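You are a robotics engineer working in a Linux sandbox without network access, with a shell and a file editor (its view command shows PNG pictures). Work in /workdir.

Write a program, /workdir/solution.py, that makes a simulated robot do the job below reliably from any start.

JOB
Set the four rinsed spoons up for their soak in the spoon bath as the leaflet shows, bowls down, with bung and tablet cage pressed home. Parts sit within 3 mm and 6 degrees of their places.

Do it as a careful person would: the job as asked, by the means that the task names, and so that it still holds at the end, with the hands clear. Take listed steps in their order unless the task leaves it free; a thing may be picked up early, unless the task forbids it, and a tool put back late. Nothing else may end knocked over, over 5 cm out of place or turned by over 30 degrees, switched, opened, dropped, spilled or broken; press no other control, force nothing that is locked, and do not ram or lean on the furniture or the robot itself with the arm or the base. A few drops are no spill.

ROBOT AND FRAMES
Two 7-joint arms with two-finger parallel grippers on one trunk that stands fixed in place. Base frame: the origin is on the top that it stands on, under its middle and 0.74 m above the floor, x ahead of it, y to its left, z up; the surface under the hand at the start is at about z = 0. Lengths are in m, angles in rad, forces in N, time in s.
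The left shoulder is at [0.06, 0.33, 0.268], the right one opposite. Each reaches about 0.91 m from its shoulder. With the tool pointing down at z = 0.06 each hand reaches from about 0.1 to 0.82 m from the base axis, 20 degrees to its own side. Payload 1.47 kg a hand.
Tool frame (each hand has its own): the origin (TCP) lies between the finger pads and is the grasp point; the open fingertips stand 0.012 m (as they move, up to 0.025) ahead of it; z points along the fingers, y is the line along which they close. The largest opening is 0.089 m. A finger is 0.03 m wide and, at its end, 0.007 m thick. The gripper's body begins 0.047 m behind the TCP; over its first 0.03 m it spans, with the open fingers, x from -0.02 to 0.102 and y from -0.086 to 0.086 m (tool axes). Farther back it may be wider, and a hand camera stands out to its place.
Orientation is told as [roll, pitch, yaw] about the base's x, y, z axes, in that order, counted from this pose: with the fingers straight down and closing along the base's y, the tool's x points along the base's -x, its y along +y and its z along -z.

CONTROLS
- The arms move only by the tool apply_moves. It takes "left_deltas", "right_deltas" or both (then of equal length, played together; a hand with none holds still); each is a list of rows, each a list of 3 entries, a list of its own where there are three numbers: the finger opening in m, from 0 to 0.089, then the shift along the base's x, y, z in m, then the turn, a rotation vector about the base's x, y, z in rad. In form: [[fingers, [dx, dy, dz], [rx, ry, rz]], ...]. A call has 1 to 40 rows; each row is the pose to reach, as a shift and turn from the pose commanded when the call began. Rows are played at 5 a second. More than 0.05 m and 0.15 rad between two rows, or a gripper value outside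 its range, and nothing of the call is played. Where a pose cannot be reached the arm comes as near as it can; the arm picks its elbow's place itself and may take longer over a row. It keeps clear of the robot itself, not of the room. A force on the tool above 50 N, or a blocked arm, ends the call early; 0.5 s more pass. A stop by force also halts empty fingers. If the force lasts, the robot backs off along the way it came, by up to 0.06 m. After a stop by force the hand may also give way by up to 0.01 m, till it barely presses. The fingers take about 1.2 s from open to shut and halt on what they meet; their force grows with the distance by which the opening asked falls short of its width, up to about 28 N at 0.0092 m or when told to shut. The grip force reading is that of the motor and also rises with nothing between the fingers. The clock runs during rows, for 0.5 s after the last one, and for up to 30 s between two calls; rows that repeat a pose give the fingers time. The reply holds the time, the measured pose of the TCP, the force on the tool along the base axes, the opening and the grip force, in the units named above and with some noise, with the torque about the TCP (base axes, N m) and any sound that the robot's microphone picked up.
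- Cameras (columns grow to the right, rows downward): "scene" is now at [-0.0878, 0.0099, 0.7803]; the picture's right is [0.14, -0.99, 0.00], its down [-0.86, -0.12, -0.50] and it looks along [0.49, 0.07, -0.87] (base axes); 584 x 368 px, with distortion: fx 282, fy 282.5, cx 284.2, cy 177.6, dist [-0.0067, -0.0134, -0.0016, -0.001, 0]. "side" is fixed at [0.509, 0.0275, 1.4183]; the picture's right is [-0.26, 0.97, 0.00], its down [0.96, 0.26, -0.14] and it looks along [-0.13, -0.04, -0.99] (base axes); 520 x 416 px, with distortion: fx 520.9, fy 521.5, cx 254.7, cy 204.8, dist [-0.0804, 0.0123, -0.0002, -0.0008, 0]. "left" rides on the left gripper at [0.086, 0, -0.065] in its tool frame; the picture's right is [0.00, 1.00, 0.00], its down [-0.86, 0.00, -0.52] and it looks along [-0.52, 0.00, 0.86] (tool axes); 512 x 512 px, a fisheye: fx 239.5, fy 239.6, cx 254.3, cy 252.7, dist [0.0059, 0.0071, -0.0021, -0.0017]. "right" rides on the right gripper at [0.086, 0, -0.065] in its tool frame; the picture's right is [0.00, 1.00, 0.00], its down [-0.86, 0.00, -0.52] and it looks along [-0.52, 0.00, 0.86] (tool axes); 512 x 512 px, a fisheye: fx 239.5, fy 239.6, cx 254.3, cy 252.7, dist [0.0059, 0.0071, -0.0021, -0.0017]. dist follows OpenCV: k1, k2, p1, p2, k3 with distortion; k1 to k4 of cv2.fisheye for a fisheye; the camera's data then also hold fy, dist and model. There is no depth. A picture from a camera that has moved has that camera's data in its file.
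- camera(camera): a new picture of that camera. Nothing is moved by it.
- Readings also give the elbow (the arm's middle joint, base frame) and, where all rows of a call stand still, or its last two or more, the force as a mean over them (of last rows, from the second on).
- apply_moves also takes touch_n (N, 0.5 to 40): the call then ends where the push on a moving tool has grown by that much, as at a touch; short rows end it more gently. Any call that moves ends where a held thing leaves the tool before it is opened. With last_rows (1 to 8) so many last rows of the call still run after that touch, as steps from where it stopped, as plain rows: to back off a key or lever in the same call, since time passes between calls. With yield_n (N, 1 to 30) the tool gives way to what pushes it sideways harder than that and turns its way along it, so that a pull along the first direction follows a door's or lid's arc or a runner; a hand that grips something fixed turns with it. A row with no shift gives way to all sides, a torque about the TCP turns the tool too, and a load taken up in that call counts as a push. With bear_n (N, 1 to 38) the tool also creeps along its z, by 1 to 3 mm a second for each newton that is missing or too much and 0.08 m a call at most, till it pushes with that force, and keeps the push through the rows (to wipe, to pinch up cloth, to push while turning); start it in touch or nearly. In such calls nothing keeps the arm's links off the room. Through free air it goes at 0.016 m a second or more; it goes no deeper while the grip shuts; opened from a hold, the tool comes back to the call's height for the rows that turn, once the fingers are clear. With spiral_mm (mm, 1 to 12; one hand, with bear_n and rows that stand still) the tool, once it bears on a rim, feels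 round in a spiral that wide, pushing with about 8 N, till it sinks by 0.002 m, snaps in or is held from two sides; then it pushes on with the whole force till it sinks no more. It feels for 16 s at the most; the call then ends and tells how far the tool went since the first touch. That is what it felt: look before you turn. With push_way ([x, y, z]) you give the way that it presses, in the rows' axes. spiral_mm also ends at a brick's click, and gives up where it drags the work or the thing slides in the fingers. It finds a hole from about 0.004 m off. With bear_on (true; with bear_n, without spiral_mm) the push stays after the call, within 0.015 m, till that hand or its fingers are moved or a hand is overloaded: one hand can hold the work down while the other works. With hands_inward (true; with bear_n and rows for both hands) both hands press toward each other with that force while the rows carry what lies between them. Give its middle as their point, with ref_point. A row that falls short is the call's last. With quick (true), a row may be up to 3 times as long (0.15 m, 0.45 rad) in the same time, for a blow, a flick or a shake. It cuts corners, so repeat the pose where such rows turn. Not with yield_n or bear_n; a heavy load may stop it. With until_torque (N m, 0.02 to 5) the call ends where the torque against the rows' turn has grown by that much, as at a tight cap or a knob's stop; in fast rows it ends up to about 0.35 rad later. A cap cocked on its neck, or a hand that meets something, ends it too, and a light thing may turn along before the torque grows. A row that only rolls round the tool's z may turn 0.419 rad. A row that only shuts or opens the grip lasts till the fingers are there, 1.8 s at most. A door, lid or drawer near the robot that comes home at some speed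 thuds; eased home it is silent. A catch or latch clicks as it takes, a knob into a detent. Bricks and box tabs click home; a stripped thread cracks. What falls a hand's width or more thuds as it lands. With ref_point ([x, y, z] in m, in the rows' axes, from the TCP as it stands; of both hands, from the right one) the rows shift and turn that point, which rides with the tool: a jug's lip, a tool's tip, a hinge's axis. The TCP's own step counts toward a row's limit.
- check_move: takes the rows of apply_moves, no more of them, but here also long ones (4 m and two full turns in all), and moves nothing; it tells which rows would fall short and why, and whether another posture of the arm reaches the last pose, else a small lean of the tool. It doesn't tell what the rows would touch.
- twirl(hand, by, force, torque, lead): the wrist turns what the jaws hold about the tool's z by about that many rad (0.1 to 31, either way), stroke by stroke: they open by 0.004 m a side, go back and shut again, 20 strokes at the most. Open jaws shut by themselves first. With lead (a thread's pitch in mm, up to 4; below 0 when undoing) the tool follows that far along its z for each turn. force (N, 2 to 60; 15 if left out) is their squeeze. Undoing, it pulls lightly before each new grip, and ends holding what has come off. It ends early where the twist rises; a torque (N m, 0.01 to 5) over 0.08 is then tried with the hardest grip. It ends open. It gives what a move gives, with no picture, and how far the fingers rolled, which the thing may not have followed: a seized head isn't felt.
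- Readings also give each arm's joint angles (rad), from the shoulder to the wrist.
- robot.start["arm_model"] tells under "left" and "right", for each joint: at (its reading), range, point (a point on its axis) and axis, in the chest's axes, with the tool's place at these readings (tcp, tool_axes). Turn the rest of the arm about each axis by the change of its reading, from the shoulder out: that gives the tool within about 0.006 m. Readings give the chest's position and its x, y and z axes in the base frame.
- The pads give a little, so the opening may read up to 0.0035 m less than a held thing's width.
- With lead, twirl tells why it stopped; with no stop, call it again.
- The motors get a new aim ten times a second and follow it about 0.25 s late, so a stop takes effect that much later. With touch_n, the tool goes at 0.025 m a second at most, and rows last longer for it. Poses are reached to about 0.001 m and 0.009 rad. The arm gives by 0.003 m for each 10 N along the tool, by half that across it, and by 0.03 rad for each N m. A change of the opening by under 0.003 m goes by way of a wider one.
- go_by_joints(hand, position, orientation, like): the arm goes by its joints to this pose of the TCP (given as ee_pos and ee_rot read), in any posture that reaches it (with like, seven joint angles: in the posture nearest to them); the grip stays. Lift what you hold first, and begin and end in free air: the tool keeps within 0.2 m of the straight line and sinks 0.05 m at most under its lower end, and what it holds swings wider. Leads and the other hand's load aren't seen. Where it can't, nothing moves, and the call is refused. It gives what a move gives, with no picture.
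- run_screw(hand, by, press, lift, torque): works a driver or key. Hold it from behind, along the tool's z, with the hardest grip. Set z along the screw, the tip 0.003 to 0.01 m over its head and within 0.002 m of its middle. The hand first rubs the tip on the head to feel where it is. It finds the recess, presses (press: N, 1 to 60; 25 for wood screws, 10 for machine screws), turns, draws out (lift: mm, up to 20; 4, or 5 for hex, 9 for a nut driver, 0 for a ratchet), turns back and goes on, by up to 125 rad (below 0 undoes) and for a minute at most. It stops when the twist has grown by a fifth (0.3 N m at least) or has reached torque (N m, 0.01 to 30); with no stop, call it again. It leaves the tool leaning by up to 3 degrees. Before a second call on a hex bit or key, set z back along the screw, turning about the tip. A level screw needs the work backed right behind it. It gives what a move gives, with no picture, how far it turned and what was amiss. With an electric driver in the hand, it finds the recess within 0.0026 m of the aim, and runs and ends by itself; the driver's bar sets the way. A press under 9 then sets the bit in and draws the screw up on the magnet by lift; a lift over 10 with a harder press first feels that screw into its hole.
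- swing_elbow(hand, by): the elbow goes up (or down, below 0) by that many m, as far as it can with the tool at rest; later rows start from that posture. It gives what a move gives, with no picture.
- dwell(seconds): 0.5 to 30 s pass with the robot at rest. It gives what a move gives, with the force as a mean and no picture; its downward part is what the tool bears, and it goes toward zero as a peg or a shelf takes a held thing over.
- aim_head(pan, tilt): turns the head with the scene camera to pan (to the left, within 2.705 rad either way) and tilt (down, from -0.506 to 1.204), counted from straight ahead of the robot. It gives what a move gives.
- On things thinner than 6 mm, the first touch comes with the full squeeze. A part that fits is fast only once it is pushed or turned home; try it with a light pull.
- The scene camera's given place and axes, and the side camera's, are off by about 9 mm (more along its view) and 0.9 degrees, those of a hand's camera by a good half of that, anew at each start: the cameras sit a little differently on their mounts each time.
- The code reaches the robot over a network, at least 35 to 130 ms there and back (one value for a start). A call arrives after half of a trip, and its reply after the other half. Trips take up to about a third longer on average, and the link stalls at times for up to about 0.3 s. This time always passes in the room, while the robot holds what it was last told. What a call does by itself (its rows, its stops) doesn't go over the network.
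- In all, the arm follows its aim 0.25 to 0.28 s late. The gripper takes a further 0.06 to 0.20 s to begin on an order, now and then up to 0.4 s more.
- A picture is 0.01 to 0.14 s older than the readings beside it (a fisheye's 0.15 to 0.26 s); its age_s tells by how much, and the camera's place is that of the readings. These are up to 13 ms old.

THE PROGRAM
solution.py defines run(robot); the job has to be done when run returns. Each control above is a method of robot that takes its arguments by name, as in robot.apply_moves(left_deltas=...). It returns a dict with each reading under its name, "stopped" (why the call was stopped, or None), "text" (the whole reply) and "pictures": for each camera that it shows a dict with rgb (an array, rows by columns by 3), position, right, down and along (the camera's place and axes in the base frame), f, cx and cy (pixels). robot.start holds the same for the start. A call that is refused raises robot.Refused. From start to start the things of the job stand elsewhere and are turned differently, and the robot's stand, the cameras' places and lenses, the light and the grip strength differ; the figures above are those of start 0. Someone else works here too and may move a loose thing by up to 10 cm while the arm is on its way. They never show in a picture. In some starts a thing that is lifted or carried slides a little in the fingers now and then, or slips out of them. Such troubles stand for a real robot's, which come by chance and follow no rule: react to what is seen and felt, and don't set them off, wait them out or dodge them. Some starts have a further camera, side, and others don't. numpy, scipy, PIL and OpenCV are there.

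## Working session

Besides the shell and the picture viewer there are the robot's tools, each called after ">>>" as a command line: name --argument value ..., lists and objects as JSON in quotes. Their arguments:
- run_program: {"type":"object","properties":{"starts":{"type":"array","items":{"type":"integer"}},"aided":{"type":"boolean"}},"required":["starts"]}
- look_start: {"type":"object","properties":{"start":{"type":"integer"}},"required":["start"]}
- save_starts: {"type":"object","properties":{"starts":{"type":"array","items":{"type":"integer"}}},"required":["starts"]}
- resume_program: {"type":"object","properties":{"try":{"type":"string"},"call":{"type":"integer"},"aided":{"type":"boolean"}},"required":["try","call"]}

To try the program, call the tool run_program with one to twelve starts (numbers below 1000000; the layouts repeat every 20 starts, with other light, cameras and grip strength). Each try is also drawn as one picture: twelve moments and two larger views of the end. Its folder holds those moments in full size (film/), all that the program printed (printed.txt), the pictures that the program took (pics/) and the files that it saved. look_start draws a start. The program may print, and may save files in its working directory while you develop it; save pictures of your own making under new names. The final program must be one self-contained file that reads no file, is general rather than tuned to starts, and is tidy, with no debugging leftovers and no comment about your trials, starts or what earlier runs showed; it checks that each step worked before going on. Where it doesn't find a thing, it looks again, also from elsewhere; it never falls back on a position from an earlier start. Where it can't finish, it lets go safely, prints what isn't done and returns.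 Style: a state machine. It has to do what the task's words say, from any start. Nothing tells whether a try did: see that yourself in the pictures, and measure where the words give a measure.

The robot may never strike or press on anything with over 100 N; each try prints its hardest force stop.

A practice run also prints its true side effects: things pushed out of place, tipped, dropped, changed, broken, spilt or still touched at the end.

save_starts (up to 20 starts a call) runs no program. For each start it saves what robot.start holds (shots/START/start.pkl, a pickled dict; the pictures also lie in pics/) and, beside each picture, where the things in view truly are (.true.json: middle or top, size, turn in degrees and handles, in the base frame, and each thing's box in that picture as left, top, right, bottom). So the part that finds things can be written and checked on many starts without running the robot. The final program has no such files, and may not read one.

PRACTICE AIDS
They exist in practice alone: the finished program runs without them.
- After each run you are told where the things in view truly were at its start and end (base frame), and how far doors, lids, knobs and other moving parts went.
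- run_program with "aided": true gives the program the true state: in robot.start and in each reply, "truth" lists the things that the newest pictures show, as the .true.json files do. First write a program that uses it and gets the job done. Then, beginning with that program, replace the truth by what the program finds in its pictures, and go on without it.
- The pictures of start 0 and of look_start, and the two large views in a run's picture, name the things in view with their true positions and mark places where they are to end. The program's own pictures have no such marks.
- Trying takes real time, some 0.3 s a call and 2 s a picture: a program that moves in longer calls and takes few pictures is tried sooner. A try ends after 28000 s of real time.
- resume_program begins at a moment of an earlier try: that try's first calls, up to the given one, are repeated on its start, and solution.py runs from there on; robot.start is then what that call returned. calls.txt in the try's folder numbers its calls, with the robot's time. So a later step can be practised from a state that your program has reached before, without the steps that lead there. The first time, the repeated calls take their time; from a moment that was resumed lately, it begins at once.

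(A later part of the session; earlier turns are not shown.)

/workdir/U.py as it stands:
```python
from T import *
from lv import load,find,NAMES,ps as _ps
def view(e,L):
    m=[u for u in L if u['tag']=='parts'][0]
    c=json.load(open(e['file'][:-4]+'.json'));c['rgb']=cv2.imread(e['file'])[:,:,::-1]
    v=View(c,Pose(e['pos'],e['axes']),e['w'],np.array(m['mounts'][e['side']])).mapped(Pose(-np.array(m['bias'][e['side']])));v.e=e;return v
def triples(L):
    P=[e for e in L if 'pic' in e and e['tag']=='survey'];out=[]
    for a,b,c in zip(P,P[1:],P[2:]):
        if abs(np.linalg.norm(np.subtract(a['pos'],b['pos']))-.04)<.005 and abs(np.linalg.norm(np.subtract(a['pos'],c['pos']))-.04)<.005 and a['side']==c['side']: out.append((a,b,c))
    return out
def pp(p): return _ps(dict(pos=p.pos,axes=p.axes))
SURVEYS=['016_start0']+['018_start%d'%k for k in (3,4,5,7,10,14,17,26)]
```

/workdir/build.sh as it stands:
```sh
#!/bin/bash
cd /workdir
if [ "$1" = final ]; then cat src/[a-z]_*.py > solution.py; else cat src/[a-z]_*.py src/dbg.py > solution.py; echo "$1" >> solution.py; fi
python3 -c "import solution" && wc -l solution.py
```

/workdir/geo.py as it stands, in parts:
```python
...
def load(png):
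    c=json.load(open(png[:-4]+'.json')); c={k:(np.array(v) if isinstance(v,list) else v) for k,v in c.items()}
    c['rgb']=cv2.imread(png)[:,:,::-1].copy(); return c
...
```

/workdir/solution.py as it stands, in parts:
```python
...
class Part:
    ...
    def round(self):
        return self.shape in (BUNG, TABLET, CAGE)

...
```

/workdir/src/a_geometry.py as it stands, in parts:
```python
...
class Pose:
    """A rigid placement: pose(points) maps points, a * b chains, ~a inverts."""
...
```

```bash
cd /workdir; ./build.sh final; cp -r runs/038_* data/; cat > tmp_b.py <<'E'
from U import *
import sys
L=load('data/038_start'+sys.argv[1]);last=None;o=''
for e in L:
    if e['tag']=='state' and e['state']!='choose':
        if e['name']!=last: o+=f"\n[{e['name']}] ";last=e['name']
        o+=f"{e['state']}@{e['n']} "
        if e['state']=='reach': o+='{'+pp(Pose(**e['pose']))+'} '
    if e['tag']=='plan' and 'side' in e: o+=f"<{e['side'][0]} {'up' if e['upright'] else 'drag' if e['drag'] else 'pinch'} x{e['hold']['pos'][0]*1000:.0f} w{e['width']*1000:.0f} g{e['gap']*1000:.0f}> "
print(o)
E
python3 tmp_b.py 178; python3 tmp_b.py 166
```

```text
1884 solution.py
survey@0 
[bung] reach@101 {[ 456.3 -265.5    0. ] y-0.0 t0.0} <r up x0 w16 g24> grip@112 withdraw@117 retreat@117 find@118 reach@153 {[ 508.5 -294.5    0. ] y-0.0 t0.0} <r up x0 w16 g24> grip@165 carry@170 align@176 insert@181 release@184 
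[tablet] reach@189 {[412.4 -56.5   0. ] y0.0 t0.0} <r up x0 w23 g8> grip@200 carry@204 align@208 insert@213 release@216 
[tablet cage] reach@221 {[428.5 139.9   0. ] y1.5 t0.0} <l up x0 w36 g25> grip@234 carry@238 align@242 insert@247 release@250 
[blue comb] reach@255 {[283.8 180.4   4. ] y0.0 t0.0} <l up x0 w5 g9> grip@266 carry@270 align@274 feel@279 insert@286 release@288 
[white comb] reach@293 {[284.  225.3   4. ] y0.0 t0.0} <l up x0 w5 g12> grip@304 carry@309 align@313 feel@318 insert@325 release@327 
[white spoon] reach@332 {[ 283.3 -208.    23. ] y-0.0 t0.0} <r up x12 w9 g6> grip@345 carry@350 align@361 insert@366 release@369 
[first brown spoon] reach@374 {[ 283.3 -153.    23. ] y0.0 t0.0} <r up x12 w9 g6> grip@392 carry@397 align@409 insert@414 release@417 
[second brown spoon] reach@422 {[ 283.4 -318.1   23. ] y0.0 t0.0} <r up x12 w9 g6> grip@440 carry@444 align@456 dropped@458 find@458 inspect@490 reach@504 {[217.2 -45.1  48.9] y-177.4 t177.3} <r pinch x-29 w10 g9> grip@516 put_back@520 find@537 
[first brown spoon] reach@572 {[225.2 -17.5  24.2] y-174.4 t0.0} <r up x12 w9 g1> withdraw@580 retreat@580 find@581 inspect@613 reach@632 {[209.4 -24.8  31.4] y172.4 t17.0} <l up x-8 w9 g1> grip@645 retreat@647 inspect@648 reach@662 {[209.4 -24.7  31.4] y172.4 t17.0} <r up x-8 w9 g1> grip@675 retreat@677 inspect@678 reach@692 {[209.8 -24.9  31.3] y172.3 t17.4} <l up x-8 w9 g-0> grip@706 put_back@710 find@722 
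[white spoon] reach@755 {[231.4 -64.9  25.8] y-172.3 t0.1} <r up x12 w9 g2> grip@766 carry@770 put_back@771 dropped@771 find@771 inspect@808 reach@822 {[220.9 -66.9  23. ] y-171.6 t0.0} <r up x6 w9 g0> grip@835 put_back@839 find@847 reach@980 {[ 419.7 -186.7   15.7] y89.9 t172.2} <r pinch x78 w40 g15> grip@990 offer@995 put_back@1003 dropped@1003 find@1003 inspect@1041 reach@1055 {[ 426.8 -307.    10.6] y-110.2 t10.9} <r up x12 w9 g9> grip@1074 put_back@1079 find@1090 reach@1122 {[ 414.4 -133.2   15.3] y59.2 t174.1} <r pinch x-62 w20 g14> grip@1134 offer@1139 take_over@1154 put_back@1173 find@1182 reach@1213 {[ 419.3 -163.1    0. ] y90.0 t0.0} <r up x12 w9 g27> grip@1226 carry@1230 align@1234 insert@1239 release@1242 
[first brown spoon] reach@1247 {[418.9 111.7   0. ] y-89.7 t0.0} <l up x12 w9 g31> grip@1260 carry@1265 align@1269 insert@1274 missed@1276 put_back@1276 dropped@1276 find@1276 inspect@1306 reach@1325 {[221.7 -17.9  30.4] y-173.3 t179.7} <l pinch x-28 w10 g-4> <l drag x-9 w0 g5> slide@1337 find@1341 inspect@1369 reach@1388 {[222.  -14.7  30.5] y-172.4 t179.9} <r pinch x-28 w10 g-3> grip@1400 offer@1405 take_over@1421 put_back@1441 find@1450 reach@1482 {[421.3 106.    0. ] y89.6 t0.0} <l up x12 w9 g31> grip@1495 carry@1500 align@1512 insert@1517 release@1520 
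[second brown spoon] reach@1525 {[ 542.  -282.7   14.6] y-29.4 t173.4} <r pinch x-62 w20 g31> grip@1537 offer@1542 take_over@1557 put_back@1576 find@1585 reach@1616 {[419.2 107.8   0. ] y90.4 t0.0} <l up x12 w9 g31> grip@1629 carry@1634 put_back@1635 dropped@1635 find@1635 inspect@1668 reach@1682 {[423.3 109.1   0. ] y82.4 t0.0} <l up x12 w9 g30> grip@1700 carry@1705 align@1718 dropped@1720 find@1720 inspect@1754 reach@1768 {[183.   73.2  46.3] y-133.4 t158.3} <l pinch x-70 w20 g-2> grip@1785 offer@1790 take_over@1805 put_back@1824 find@1833 reach@1867 {[ 529.8 -278.6    0. ] y152.2 t0.0} <r up x12 w9 g22> grip@1879 carry@1884 put_back@1888 dropped@1888 find@1888 inspect@1950 reach@1969 {[204.6  59.5  29.5] y164.3 t37.3} <l pinch x-28 w9 g5> grip@1979 put_back@1983 find@1992 reach@2025 {[405.  112.9  14.6] y100.6 t173.6} <l pinch x-62 w20 g25> grip@2037 offer@2043 take_over@2058 put_back@2077 find@2086 reach@2119 {[ 533.6 -274.     0. ] y151.9 t0.0} <r up x12 w9 g28> grip@2131 carry@2136 align@2140 insert@2145 release@2148 
[red spoon] reach@2153 {[ 283.3 -263.2   23. ] y-0.0 t0.0} <r up x12 w9 g6> grip@2171 carry@2175 align@2188 dropped@2190 find@2190 inspect@2220 reach@2239 {[266.8 102.5  47.4] y-165.7 t163.7} <l pinch x-79 w20 g5> grip@2253 offer@2258 take_over@2272 put_back@2290 find@2299 reach@2332 {[ 513.1 -272.5    0. ] y-178.0 t0.0} <r up x12 w9 g34> grip@2344 carry@2349 align@2355 insert@2360 release@2363 inspect@2368 
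[weight bar] reach@2382 {[351.8 303.2   0. ] y158.7 t0.0} <l up x0 w8 g4> grip@2395 carry@2399 align@2403 feel@2408 insert@2415 release@2417 inspect@2422 finish@2438 
survey@0 
[bung] reach@101 {[ 466.5 -338.4    0. ] y-0.0 t0.0} <r up x-1 w16 g7> grip@112 carry@116 align@121 insert@126 release@129 
[tablet] reach@134 {[410.7 -53.9   0. ] y-0.0 t0.0} <r up x0 w23 g21> grip@145 carry@150 align@154 insert@159 release@162 
[tablet cage] reach@167 {[478.6 320.8   0. ] y145.5 t0.0} <l up x0 w36 g23> grip@180 carry@185 align@189 insert@194 release@197 
[blue comb] reach@202 {[283.5 180.6   4. ] y-0.0 t0.0} <l up x40 w5 g3> grip@213 carry@218 align@222 feel@227 insert@234 missed@237 carry@237 align@240 feel@245 insert@252 missed@255 put_back@255 find@263 reach@296 {[419.9  67.8   0. ] y90.4 t0.0} <l up x0 w5 g28> grip@309 carry@314 align@319 feel@324 insert@331 release@333 
[white comb] reach@338 {[283.8 225.4   4. ] y-0.0 t0.0} <l up x0 w5 g12> grip@349 carry@354 align@358 feel@363 insert@370 release@372 
[white spoon] reach@377 {[ 283.1 -207.8   23. ] y0.1 t0.0} <r up x12 w9 g6> grip@390 carry@395 align@406 insert@411 release@414 
[first brown spoon] reach@419 {[ 283.3 -152.9   23. ] y-0.0 t0.0} <r up x12 w9 g6> grip@437 carry@441 align@453 insert@458 release@461 
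[second brown spoon] reach@466 {[ 283.5 -318.1   23. ] y-0.0 t0.0} <r up x12 w9 g6> grip@484 carry@488 align@500 insert@505 release@508 
[red spoon] reach@513 {[ 283.2 -263.1   23. ] y-0.0 t0.0} <r up x12 w9 g6> grip@531 carry@535 align@547 insert@552 release@555 inspect@560 
[weight bar] reach@572 {[284.5 318.6   0. ] y13.0 t0.0} <l up x0 w8 g12> grip@585 carry@590 align@594 feel@599 insert@606 release@608 inspect@613 finish@629 
```

```bash
cd /workdir; cat > tmp_e.py <<'E'
from U import *
L=load('data/038_start178')
for a,b in((444,458),(768,771),(993,1003),(1272,1276),(1632,1635),(1705,1720),(1882,1888),(2175,2190)):
    print('--')
    for e in L:
        if e['tag']=='call' and a<e['n']<=b: print(e['n'],e['call'][:5],e['side'][0],np.round(np.array(e['pos'])*1000),e['w'],e['F'],str(e['stop'])[:90],e['heard'])
E
python3 tmp_e.py; awk 'length>120' solution.py; python3 t_names.py; tail -5 solution.py
```

```text
--
445 apply r [ 296. -319.  109.] 0.0092 [0.0, -0.5, 0.8] None None
453 apply r [ 295. -320.  282.] 0.0092 [0.6, 0.6, -1.5] None None
454 go_by r [206.  28. 281.] 0.0002 [0.1, -0.6, 0.2] stopped (right hand): the held thing left the tool; the commanded pose is now the measured thud
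456 apply r [205.  28. 109.] 0.0002 [-0.3, -0.8, 0.9] None None
--
769 apply r [217. -67.  52.] 0.0091 [-0.3, 1.3, 0.2] None None
770 apply r [217. -67.  52.] 0.0091 [0.0, -0.1, 0.3] None None
771 apply r [217. -68. 110.] 0.0001 [0.3, -0.2, -0.3] None None
--
994 apply r [ 421. -111.   35.] 0.0387 [-0.1, -1.0, -0.6] None None
995 apply r [ 421. -111.   35.] 0.0387 [-0.1, 0.9, -0.4] None None
996 apply r [ 420. -113.  121.] 0.0387 [-0.3, -0.6, 0.3] None None
997 apply r [ 419. -113.  279.] 0.0387 [0.0, -0.1, -0.5] None None
999 apply r [ 402. -172.  308.] 0.0 [-1.3, -0.7, 1.5] stopped in row 7 (right hand): the held thing left the tool; the commanded pose is now the thud, thud
1000 go_by r [ 380. -240.  341.] 0.0 [-0.6, -0.1, 0.7] None None
1002 apply l [381. 242. 340.] 0.0887 [0.2, -1.2, -0.1] None None
1003 go_by l [301. 500. 359.] 0.0887 [0.4, -0.1, 0.4] None None
--
1275 apply l [210. -19.  84.] 0.0 [0.4, 0.1, 0.4] None None
1276 apply l [210. -19.  84.] 0.0 [-0.1, 0.5, 0.1] stopped in row 1 (left hand): the held thing left the tool; the commanded pose is now the  None
--
1633 apply l [419. 121.  26.] 0.0094 [0.0, -0.5, 0.7] None None
1634 apply l [419. 121.  26.] 0.0094 [-0.6, 0.2, 0.7] None None
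1635 apply l [418. 121. 110.] 0.0001 [0.1, 0.6, 1.1] stopped in row 6 (left hand): the held thing left the tool; the commanded pose is now the  None
--
1706 apply l [423. 122. 110.] 0.0093 [0.7, -0.5, -0.7] None None
1714 apply l [424. 122. 279.] 0.0093 [-0.6, 0.4, 0.8] None None
1715 go_by l [234.  30. 280.] 0.0002 [0.1, -0.2, 0.2] stopped (left hand): the held thing left the tool; the commanded pose is now the measured  thud
1716 go_by l [203.  27. 199.] 0.0002 [-0.2, 0.9, -0.4] None None
1718 apply l [204.  27. 112.] 0.0002 [0.5, -0.2, -0.4] None None
--
1883 apply r [ 518. -272.   26.] 0.0091 [1.0, 0.3, 1.2] None None
1884 apply r [ 518. -272.   26.] 0.0091 [-0.5, -0.3, 0.4] None None
1885 apply r [ 519. -272.  110.] 0.0091 [0.6, 0.0, -0.3] None None
1888 apply r [203.  28. 112.] 0.0001 [0.0, 0.1, -0.1] stopped in row 18 (right hand): the held thing left the tool; the commanded pose is now th None
--
2176 apply r [ 295. -264.  110.] 0.0095 [0.5, 0.3, -0.4] None None
2184 apply r [ 296. -264.  281.] 0.0095 [-0.2, -0.4, 0.3] None None
2185 go_by r [225.  44. 285.] 0.0 [-1.3, 0.1, -1.0] stopped (right hand): the held thing left the tool; the commanded pose is now the measured thud
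2186 go_by r [199.  74. 200.] 0.0 [1.0, -0.1, 0.0] None None
2188 apply r [198.  72. 109.] 0.0 [-0.5, 0.1, -0.7] None None
            arm.park()


def run(robot):
    Job(robot).run()
```

>>> run_program --starts '[180,181,185,186]'

```text
start 180: the program ran to its end; ended at 668 s after 548 calls; force stops 0; side effects: none; picture: runs/039_start180/film.png
truly, at the start (base frame, m): spoon bath middle [0.282, 0.022, 0.026], turned -107.0 degrees; sterilising tablet middle [0.466, -0.031, 0.007], turned -120.0 degrees; blue comb middle [0.334, 0.18, 0.021], turned 0.0 degrees; white comb middle [0.334, 0.225, 0.021], turned 0.0 degrees; steel weight bar middle [0.367, 0.308, 0.019], turned -15.0 degrees; white dosing spoon middle [0.334, -0.207, 0.034], turned 0.0 degrees; brown dosing spoon middle [0.334, -0.317, 0.034], turned 0.0 degrees; brown dosing spoon middle [0.334, -0.152, 0.034], turned 0.0 degrees; red dosing spoon middle [0.334, -0.262, 0.034], turned 0.0 degrees; drain bung middle [0.515, -0.161, 0.008], turned 136.0 degrees; tablet cage middle [0.591, 0.338, 0.009], turned 83.0 degrees; handle board middle [0.449, 0.435, 0.089], turned 0.0 degrees; spoon soak leaflet middle [0.669, 0.04, 0.133], turned -93.0 degrees; green bottle cap middle [0.286, 0.38, 0.008], turned 90.0 degrees; short divider middle [0.449, 0.475, 0.037], turned 0.0 degrees; yellow bottle cap middle [0.214, 0.38, 0.008], turned 90.0 degrees
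truly, at the end (base frame, m): spoon bath middle [0.281, 0.022, 0.026], turned -107.0 degrees; sterilising tablet middle [0.28, 0.072, 0.013], turned -54.0 degrees; blue comb middle [0.314, 0.011, 0.023], turned -107.0 degrees; white comb middle [0.218, 0.042, 0.023], turned -107.0 degrees; steel weight bar middle [0.266, 0.027, 0.05], turned -107.0 degrees; white dosing spoon middle [0.302, 0.09, 0.036], turned -18.0 degrees; brown dosing spoon middle [0.274, 0.0, 0.036], turned -18.0 degrees; brown dosing spoon middle [0.288, 0.045, 0.036], turned -17.0 degrees; red dosing spoon middle [0.262, -0.045, 0.036], turned -18.0 degrees; drain bung middle [0.275, -0.029, 0.015], turned 51.0 degrees; tablet cage middle [0.28, 0.072, 0.015], turned 73.0 degrees; handle board middle [0.449, 0.435, 0.089], turned 0.0 degrees; yellow bottle cap middle [0.286, 0.52, 0.008], turned 90.0 degrees; green bottle cap middle [0.286, 0.45, 0.008], turned 90.0 degrees; short divider middle [0.449, 0.515, 0.037], turned 0.0 degrees; short divider middle [0.449, 0.475, 0.037], turned 0.0 degrees
truly, parts that move: red gift box left lid wing turns from 90 (shut) to 0 (open) degrees: 0 at the start, 0 to 0 on the way, 0 at the end; red gift box lid turns from 90 (shut) to 0 (open) degrees: -0 at the start, -0 to -0 on the way, -0 at the end; red gift box left back ear turns from 90 (shut) to 0 (open) degrees: 0 at the start, 0 to 0 on the way, 0 at the end; red gift box back wall turns from 90 (shut) to 0 (open) degrees: -0 at the start, -0 to -0 on the way, -0 at the end; red gift box lid flap turns from 90 (shut) to 0 (open) degrees: 0 at the start, 0 to 0 on the way, 0 at the end; red gift box left side turns from 90 (shut) to 0 (open) degrees: 0 at the start, 0 to 0 on the way, 0 at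 the end
Done: all parts are in the bath.

start 181: the program ran to its end; ended at 1397 s after 968 calls; force stops 0; side effects: none; picture: runs/039_start181/film.png
truly, at the start (base frame, m): spoon bath middle [0.221, -0.045, 0.026], turned 9.0 degrees; sterilising tablet middle [0.486, 0.14, 0.007], turned -98.0 degrees; blue comb middle [0.334, 0.13, 0.021], turned 0.0 degrees; white comb middle [0.334, 0.175, 0.021], turned 0.0 degrees; steel weight bar middle [0.31, 0.255, 0.019], turned 5.0 degrees; white dosing spoon middle [0.334, -0.257, 0.034], turned 0.0 degrees; brown dosing spoon middle [0.334, -0.367, 0.034], turned 0.0 degrees; brown dosing spoon middle [0.334, -0.202, 0.034], turned 0.0 degrees; red dosing spoon middle [0.334, -0.312, 0.034], turned 0.0 degrees; drain bung middle [0.465, -0.32, 0.008], turned 30.0 degrees; tablet cage middle [0.486, -0.081, 0.009], turned -166.0 degrees; gift box leaflet middle [0.563, -0.64, 0.133], turned -90.0 degrees; red gift box left lid wing middle [0.32, -0.505, 0.002], turned to 0.0 degrees (shut 90.0, open 0.0); red gift box lid flap middle [0.401, -0.62, 0.002], turned to 0.0 degrees (shut 90.0, open 0.0); red gift box left back ear middle [0.228, -0.494, 0.002], turned to 0.0 degrees (shut 90.0, open 0.0); red gift box lid middle [0.317, -0.62, 0.002], turned to -0.0 degrees (shut 90.0, open 0.0)
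truly, at the end (base frame, m): spoon bath middle [0.22, -0.046, 0.026], turned 8.0 degrees; sterilising tablet middle [0.176, -0.069, 0.013], turned 158.0 degrees; blue comb middle [0.216, -0.013, 0.023], turned -172.0 degrees; white comb middle [0.23, -0.111, 0.023], turned 8.0 degrees; steel weight bar middle [0.224, -0.062, 0.05], turned 8.0 degrees; white dosing spoon middle [0.151, -0.056, 0.036], turned 98.0 degrees; brown dosing spoon middle [0.243, -0.043, 0.036], turned 99.0 degrees; brown dosing spoon middle [0.198, -0.049, 0.036], turned 99.0 degrees; red dosing spoon middle [0.29, -0.036, 0.036], turned 98.0 degrees; drain bung middle [0.269, -0.03, 0.015], turned 39.0 degrees; tablet cage middle [0.175, -0.069, 0.015], turned -173.0 degrees; handle board middle [0.449, 0.385, 0.089], turned 0.0 degrees; yellow bottle cap middle [0.286, 0.47, 0.008], turned 90.0 degrees; short divider middle [0.449, 0.465, 0.037], turned 0.0 degrees; red gift box left lid wing middle [0.32, -0.505, 0.002], turned to 0.0 degrees (shut 90.0, open 0.0); wooden bottle carrier middle [0.354, 0.62, 0.031], turned -90.0 degrees
truly, parts that move: red gift box left lid wing turns from 90 (shut) to 0 (open) degrees: 0 at the start, 0 to 0 on the way, 0 at the end; red gift box lid flap turns from 90 (shut) to 0 (open) degrees: 0 at the start, 0 to 0 on the way, 0 at the end; red gift box left back ear turns from 90 (shut) to 0 (open) degrees: 0 at the start, 0 to 0 on the way, 0 at the end; red gift box lid turns from 90 (shut) to 0 (open) degrees: -0 at the start, -0 to -0 on the way, -0 at the end; red gift box back wall turns from 90 (shut) to 0 (open) degrees: -0 at the start, -0 to -0 on the way, -0 at the end; red gift box left side turns from 90 (shut) to 0 (open) degrees: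 0 at the start, 0 to 0 on the way, 0 at the end
The blue comb slipped out of the fingers.
The weight bar slipped out of the fingers.
The weight bar slipped out of the fingers.
Done: all parts are in the bath.

start 185: the program ran to its end; ended at 831 s after 625 calls; force stops 0; side effects: none; picture: runs/039_start185/film.png
truly, at the start (base frame, m): spoon bath middle [0.2, 0.052, 0.026], turned -88.0 degrees; sterilising tablet middle [0.343, 0.131, 0.007], turned -109.0 degrees; blue comb middle [0.178, 0.191, 0.017], turned -2.0 degrees; white comb middle [0.234, 0.275, 0.021], turned 0.0 degrees; steel weight bar middle [0.234, 0.32, 0.023], turned 0.0 degrees; white dosing spoon middle [0.234, -0.157, 0.034], turned 0.0 degrees; brown dosing spoon middle [0.234, -0.267, 0.034], turned 0.0 degrees; brown dosing spoon middle [0.234, -0.102, 0.034], turned 0.0 degrees; red dosing spoon middle [0.234, -0.212, 0.034], turned 0.0 degrees; drain bung middle [0.36, 0.032, 0.008], turned 145.0 degrees; tablet cage middle [0.311, 0.412, 0.009], turned -111.0 degrees; wooden bottle carrier middle [0.254, 0.72, 0.031], turned -90.0 degrees; spoon soak leaflet middle [0.57, 0.001, 0.133], turned -88.0 degrees; short divider middle [0.349, 0.565, 0.037], turned 0.0 degrees; yellow bottle cap middle [0.186, 0.57, 0.008], turned 90.0 degrees; handle board middle [0.349, 0.485, 0.089], turned 0.0 degrees
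truly, at the end (base frame, m): spoon bath middle [0.199, 0.053, 0.026], turned -88.0 degrees; sterilising tablet middle [0.182, 0.1, 0.013], turned 163.0 degrees; blue comb middle [0.234, 0.054, 0.023], turned -88.0 degrees; white comb middle [0.134, 0.05, 0.023], turned 92.0 degrees; steel weight bar middle [0.183, 0.053, 0.05], turned -87.0 degrees; white dosing spoon middle [0.199, 0.124, 0.036], turned 2.0 degrees; brown dosing spoon middle [0.2, 0.029, 0.036], turned 2.0 degrees; brown dosing spoon middle [0.198, 0.076, 0.036], turned 2.0 degrees; red dosing spoon middle [0.202, -0.019, 0.036], turned 2.0 degrees; drain bung middle [0.21, 0.003, 0.015], turned 64.0 degrees; tablet cage middle [0.181, 0.1, 0.015], turned -87.0 degrees; handle board middle [0.349, 0.485, 0.089], turned 0.0 degrees; gift box leaflet middle [0.463, -0.54, 0.133], turned -90.0 degrees; short divider middle [0.349, 0.525, 0.037], turned 0.0 degrees; short divider middle [0.349, 0.565, 0.037], turned 0.0 degrees; red gift box lid flap middle [0.301, -0.52, 0.002], turned to 0.0 degrees (shut 90.0, open 0.0)
truly, parts that move: red gift box lid flap turns from 90 (shut) to 0 (open) degrees: 0 at the start, 0 to 0 on the way, 0 at the end; red gift box lid turns from 90 (shut) to 0 (open) degrees: -0 at the start, -0 to -0 on the way, -0 at the end; red gift box left lid wing turns from 90 (shut) to 0 (open) degrees: 0 at the start, 0 to 0 on the way, 0 at the end; red gift box right lid wing turns from 90 (shut) to 0 (open) degrees: 0 at the start, 0 to 0 on the way, 0 at the end; red gift box left back ear turns from 90 (shut) to 0 (open) degrees: 0 at the start, 0 to 0 on the way, 0 at the end; red gift box left side turns from 90 (shut) to 0 (open) degrees: 0 at the start, 0 to 0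 on the way, 0 at the end
The bung slipped out of the fingers.
Done: all parts are in the bath.

start 186: the program ran to its end; ended at 1002 s after 765 calls; force stops 0; side effects: none; picture: runs/039_start186/film.png
truly, at the start (base frame, m): spoon bath middle [0.218, 0.032, 0.026], turned 104.0 degrees; sterilising tablet middle [0.411, -0.054, 0.007], turned -41.0 degrees; blue comb middle [0.284, 0.18, 0.021], turned 0.0 degrees; white comb middle [0.284, 0.225, 0.021], turned 0.0 degrees; steel weight bar middle [0.285, 0.318, 0.019], turned 13.0 degrees; white dosing spoon middle [0.284, -0.208, 0.034], turned 0.0 degrees; brown dosing spoon middle [0.284, -0.318, 0.034], turned 0.0 degrees; brown dosing spoon middle [0.284, -0.152, 0.034], turned 0.0 degrees; red dosing spoon middle [0.284, -0.263, 0.034], turned 0.0 degrees; drain bung middle [0.466, -0.338, 0.008], turned -68.0 degrees; tablet cage middle [0.479, 0.32, 0.009], turned -35.0 degrees; spoon soak leaflet middle [0.606, -0.094, 0.133], turned -92.0 degrees; handle board middle [0.399, 0.435, 0.089], turned 0.0 degrees; short divider middle [0.399, 0.475, 0.037], turned 0.0 degrees; short divider middle [0.399, 0.515, 0.037], turned 0.0 degrees; green bottle cap middle [0.236, 0.38, 0.008], turned 90.0 degrees
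truly, at the end (base frame, m): spoon bath middle [0.217, 0.032, 0.026], turned 104.0 degrees; sterilising tablet middle [0.244, -0.01, 0.013], turned 18.0 degrees; blue comb middle [0.185, 0.024, 0.023], turned -76.0 degrees; white comb middle [0.281, 0.048, 0.023], turned -76.0 degrees; steel weight bar middle [0.233, 0.036, 0.05], turned -76.0 degrees; white dosing spoon middle [0.235, -0.037, 0.036], turned -166.0 degrees; brown dosing spoon middle [0.212, 0.054, 0.036], turned -166.0 degrees; brown dosing spoon middle [0.223, 0.01, 0.036], turned -165.0 degrees; red dosing spoon middle [0.201, 0.101, 0.036], turned -166.0 degrees; drain bung middle [0.197, 0.078, 0.015], turned -77.0 degrees; tablet cage middle [0.245, -0.011, 0.015], turned -76.0 degrees; handle board middle [0.399, 0.435, 0.089], turned 0.0 degrees; short divider middle [0.399, 0.515, 0.037], turned 0.0 degrees; short divider middle [0.399, 0.475, 0.037], turned 0.0 degrees; yellow bottle cap middle [0.236, 0.52, 0.008], turned 90.0 degrees; gift box leaflet middle [0.513, -0.59, 0.133], turned -90.0 degrees
truly, parts that move: red gift box left lid wing turns from 90 (shut) to 0 (open) degrees: 0 at the start, 0 to 0 on the way, 0 at the end; red gift box lid turns from 90 (shut) to 0 (open) degrees: -0 at the start, -0 to -0 on the way, -0 at the end; red gift box lid flap turns from 90 (shut) to 0 (open) degrees: 0 at the start, 0 to 0 on the way, 0 at the end; red gift box left back ear turns from 90 (shut) to 0 (open) degrees: 0 at the start, 0 to 0 on the way, 0 at the end; red gift box left side turns from 90 (shut) to 0 (open) degrees: 0 at the start, 0 to 0 on the way, 0 at the end
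The first brown spoon slipped out of the fingers.
Done: all parts are in the bath.
```

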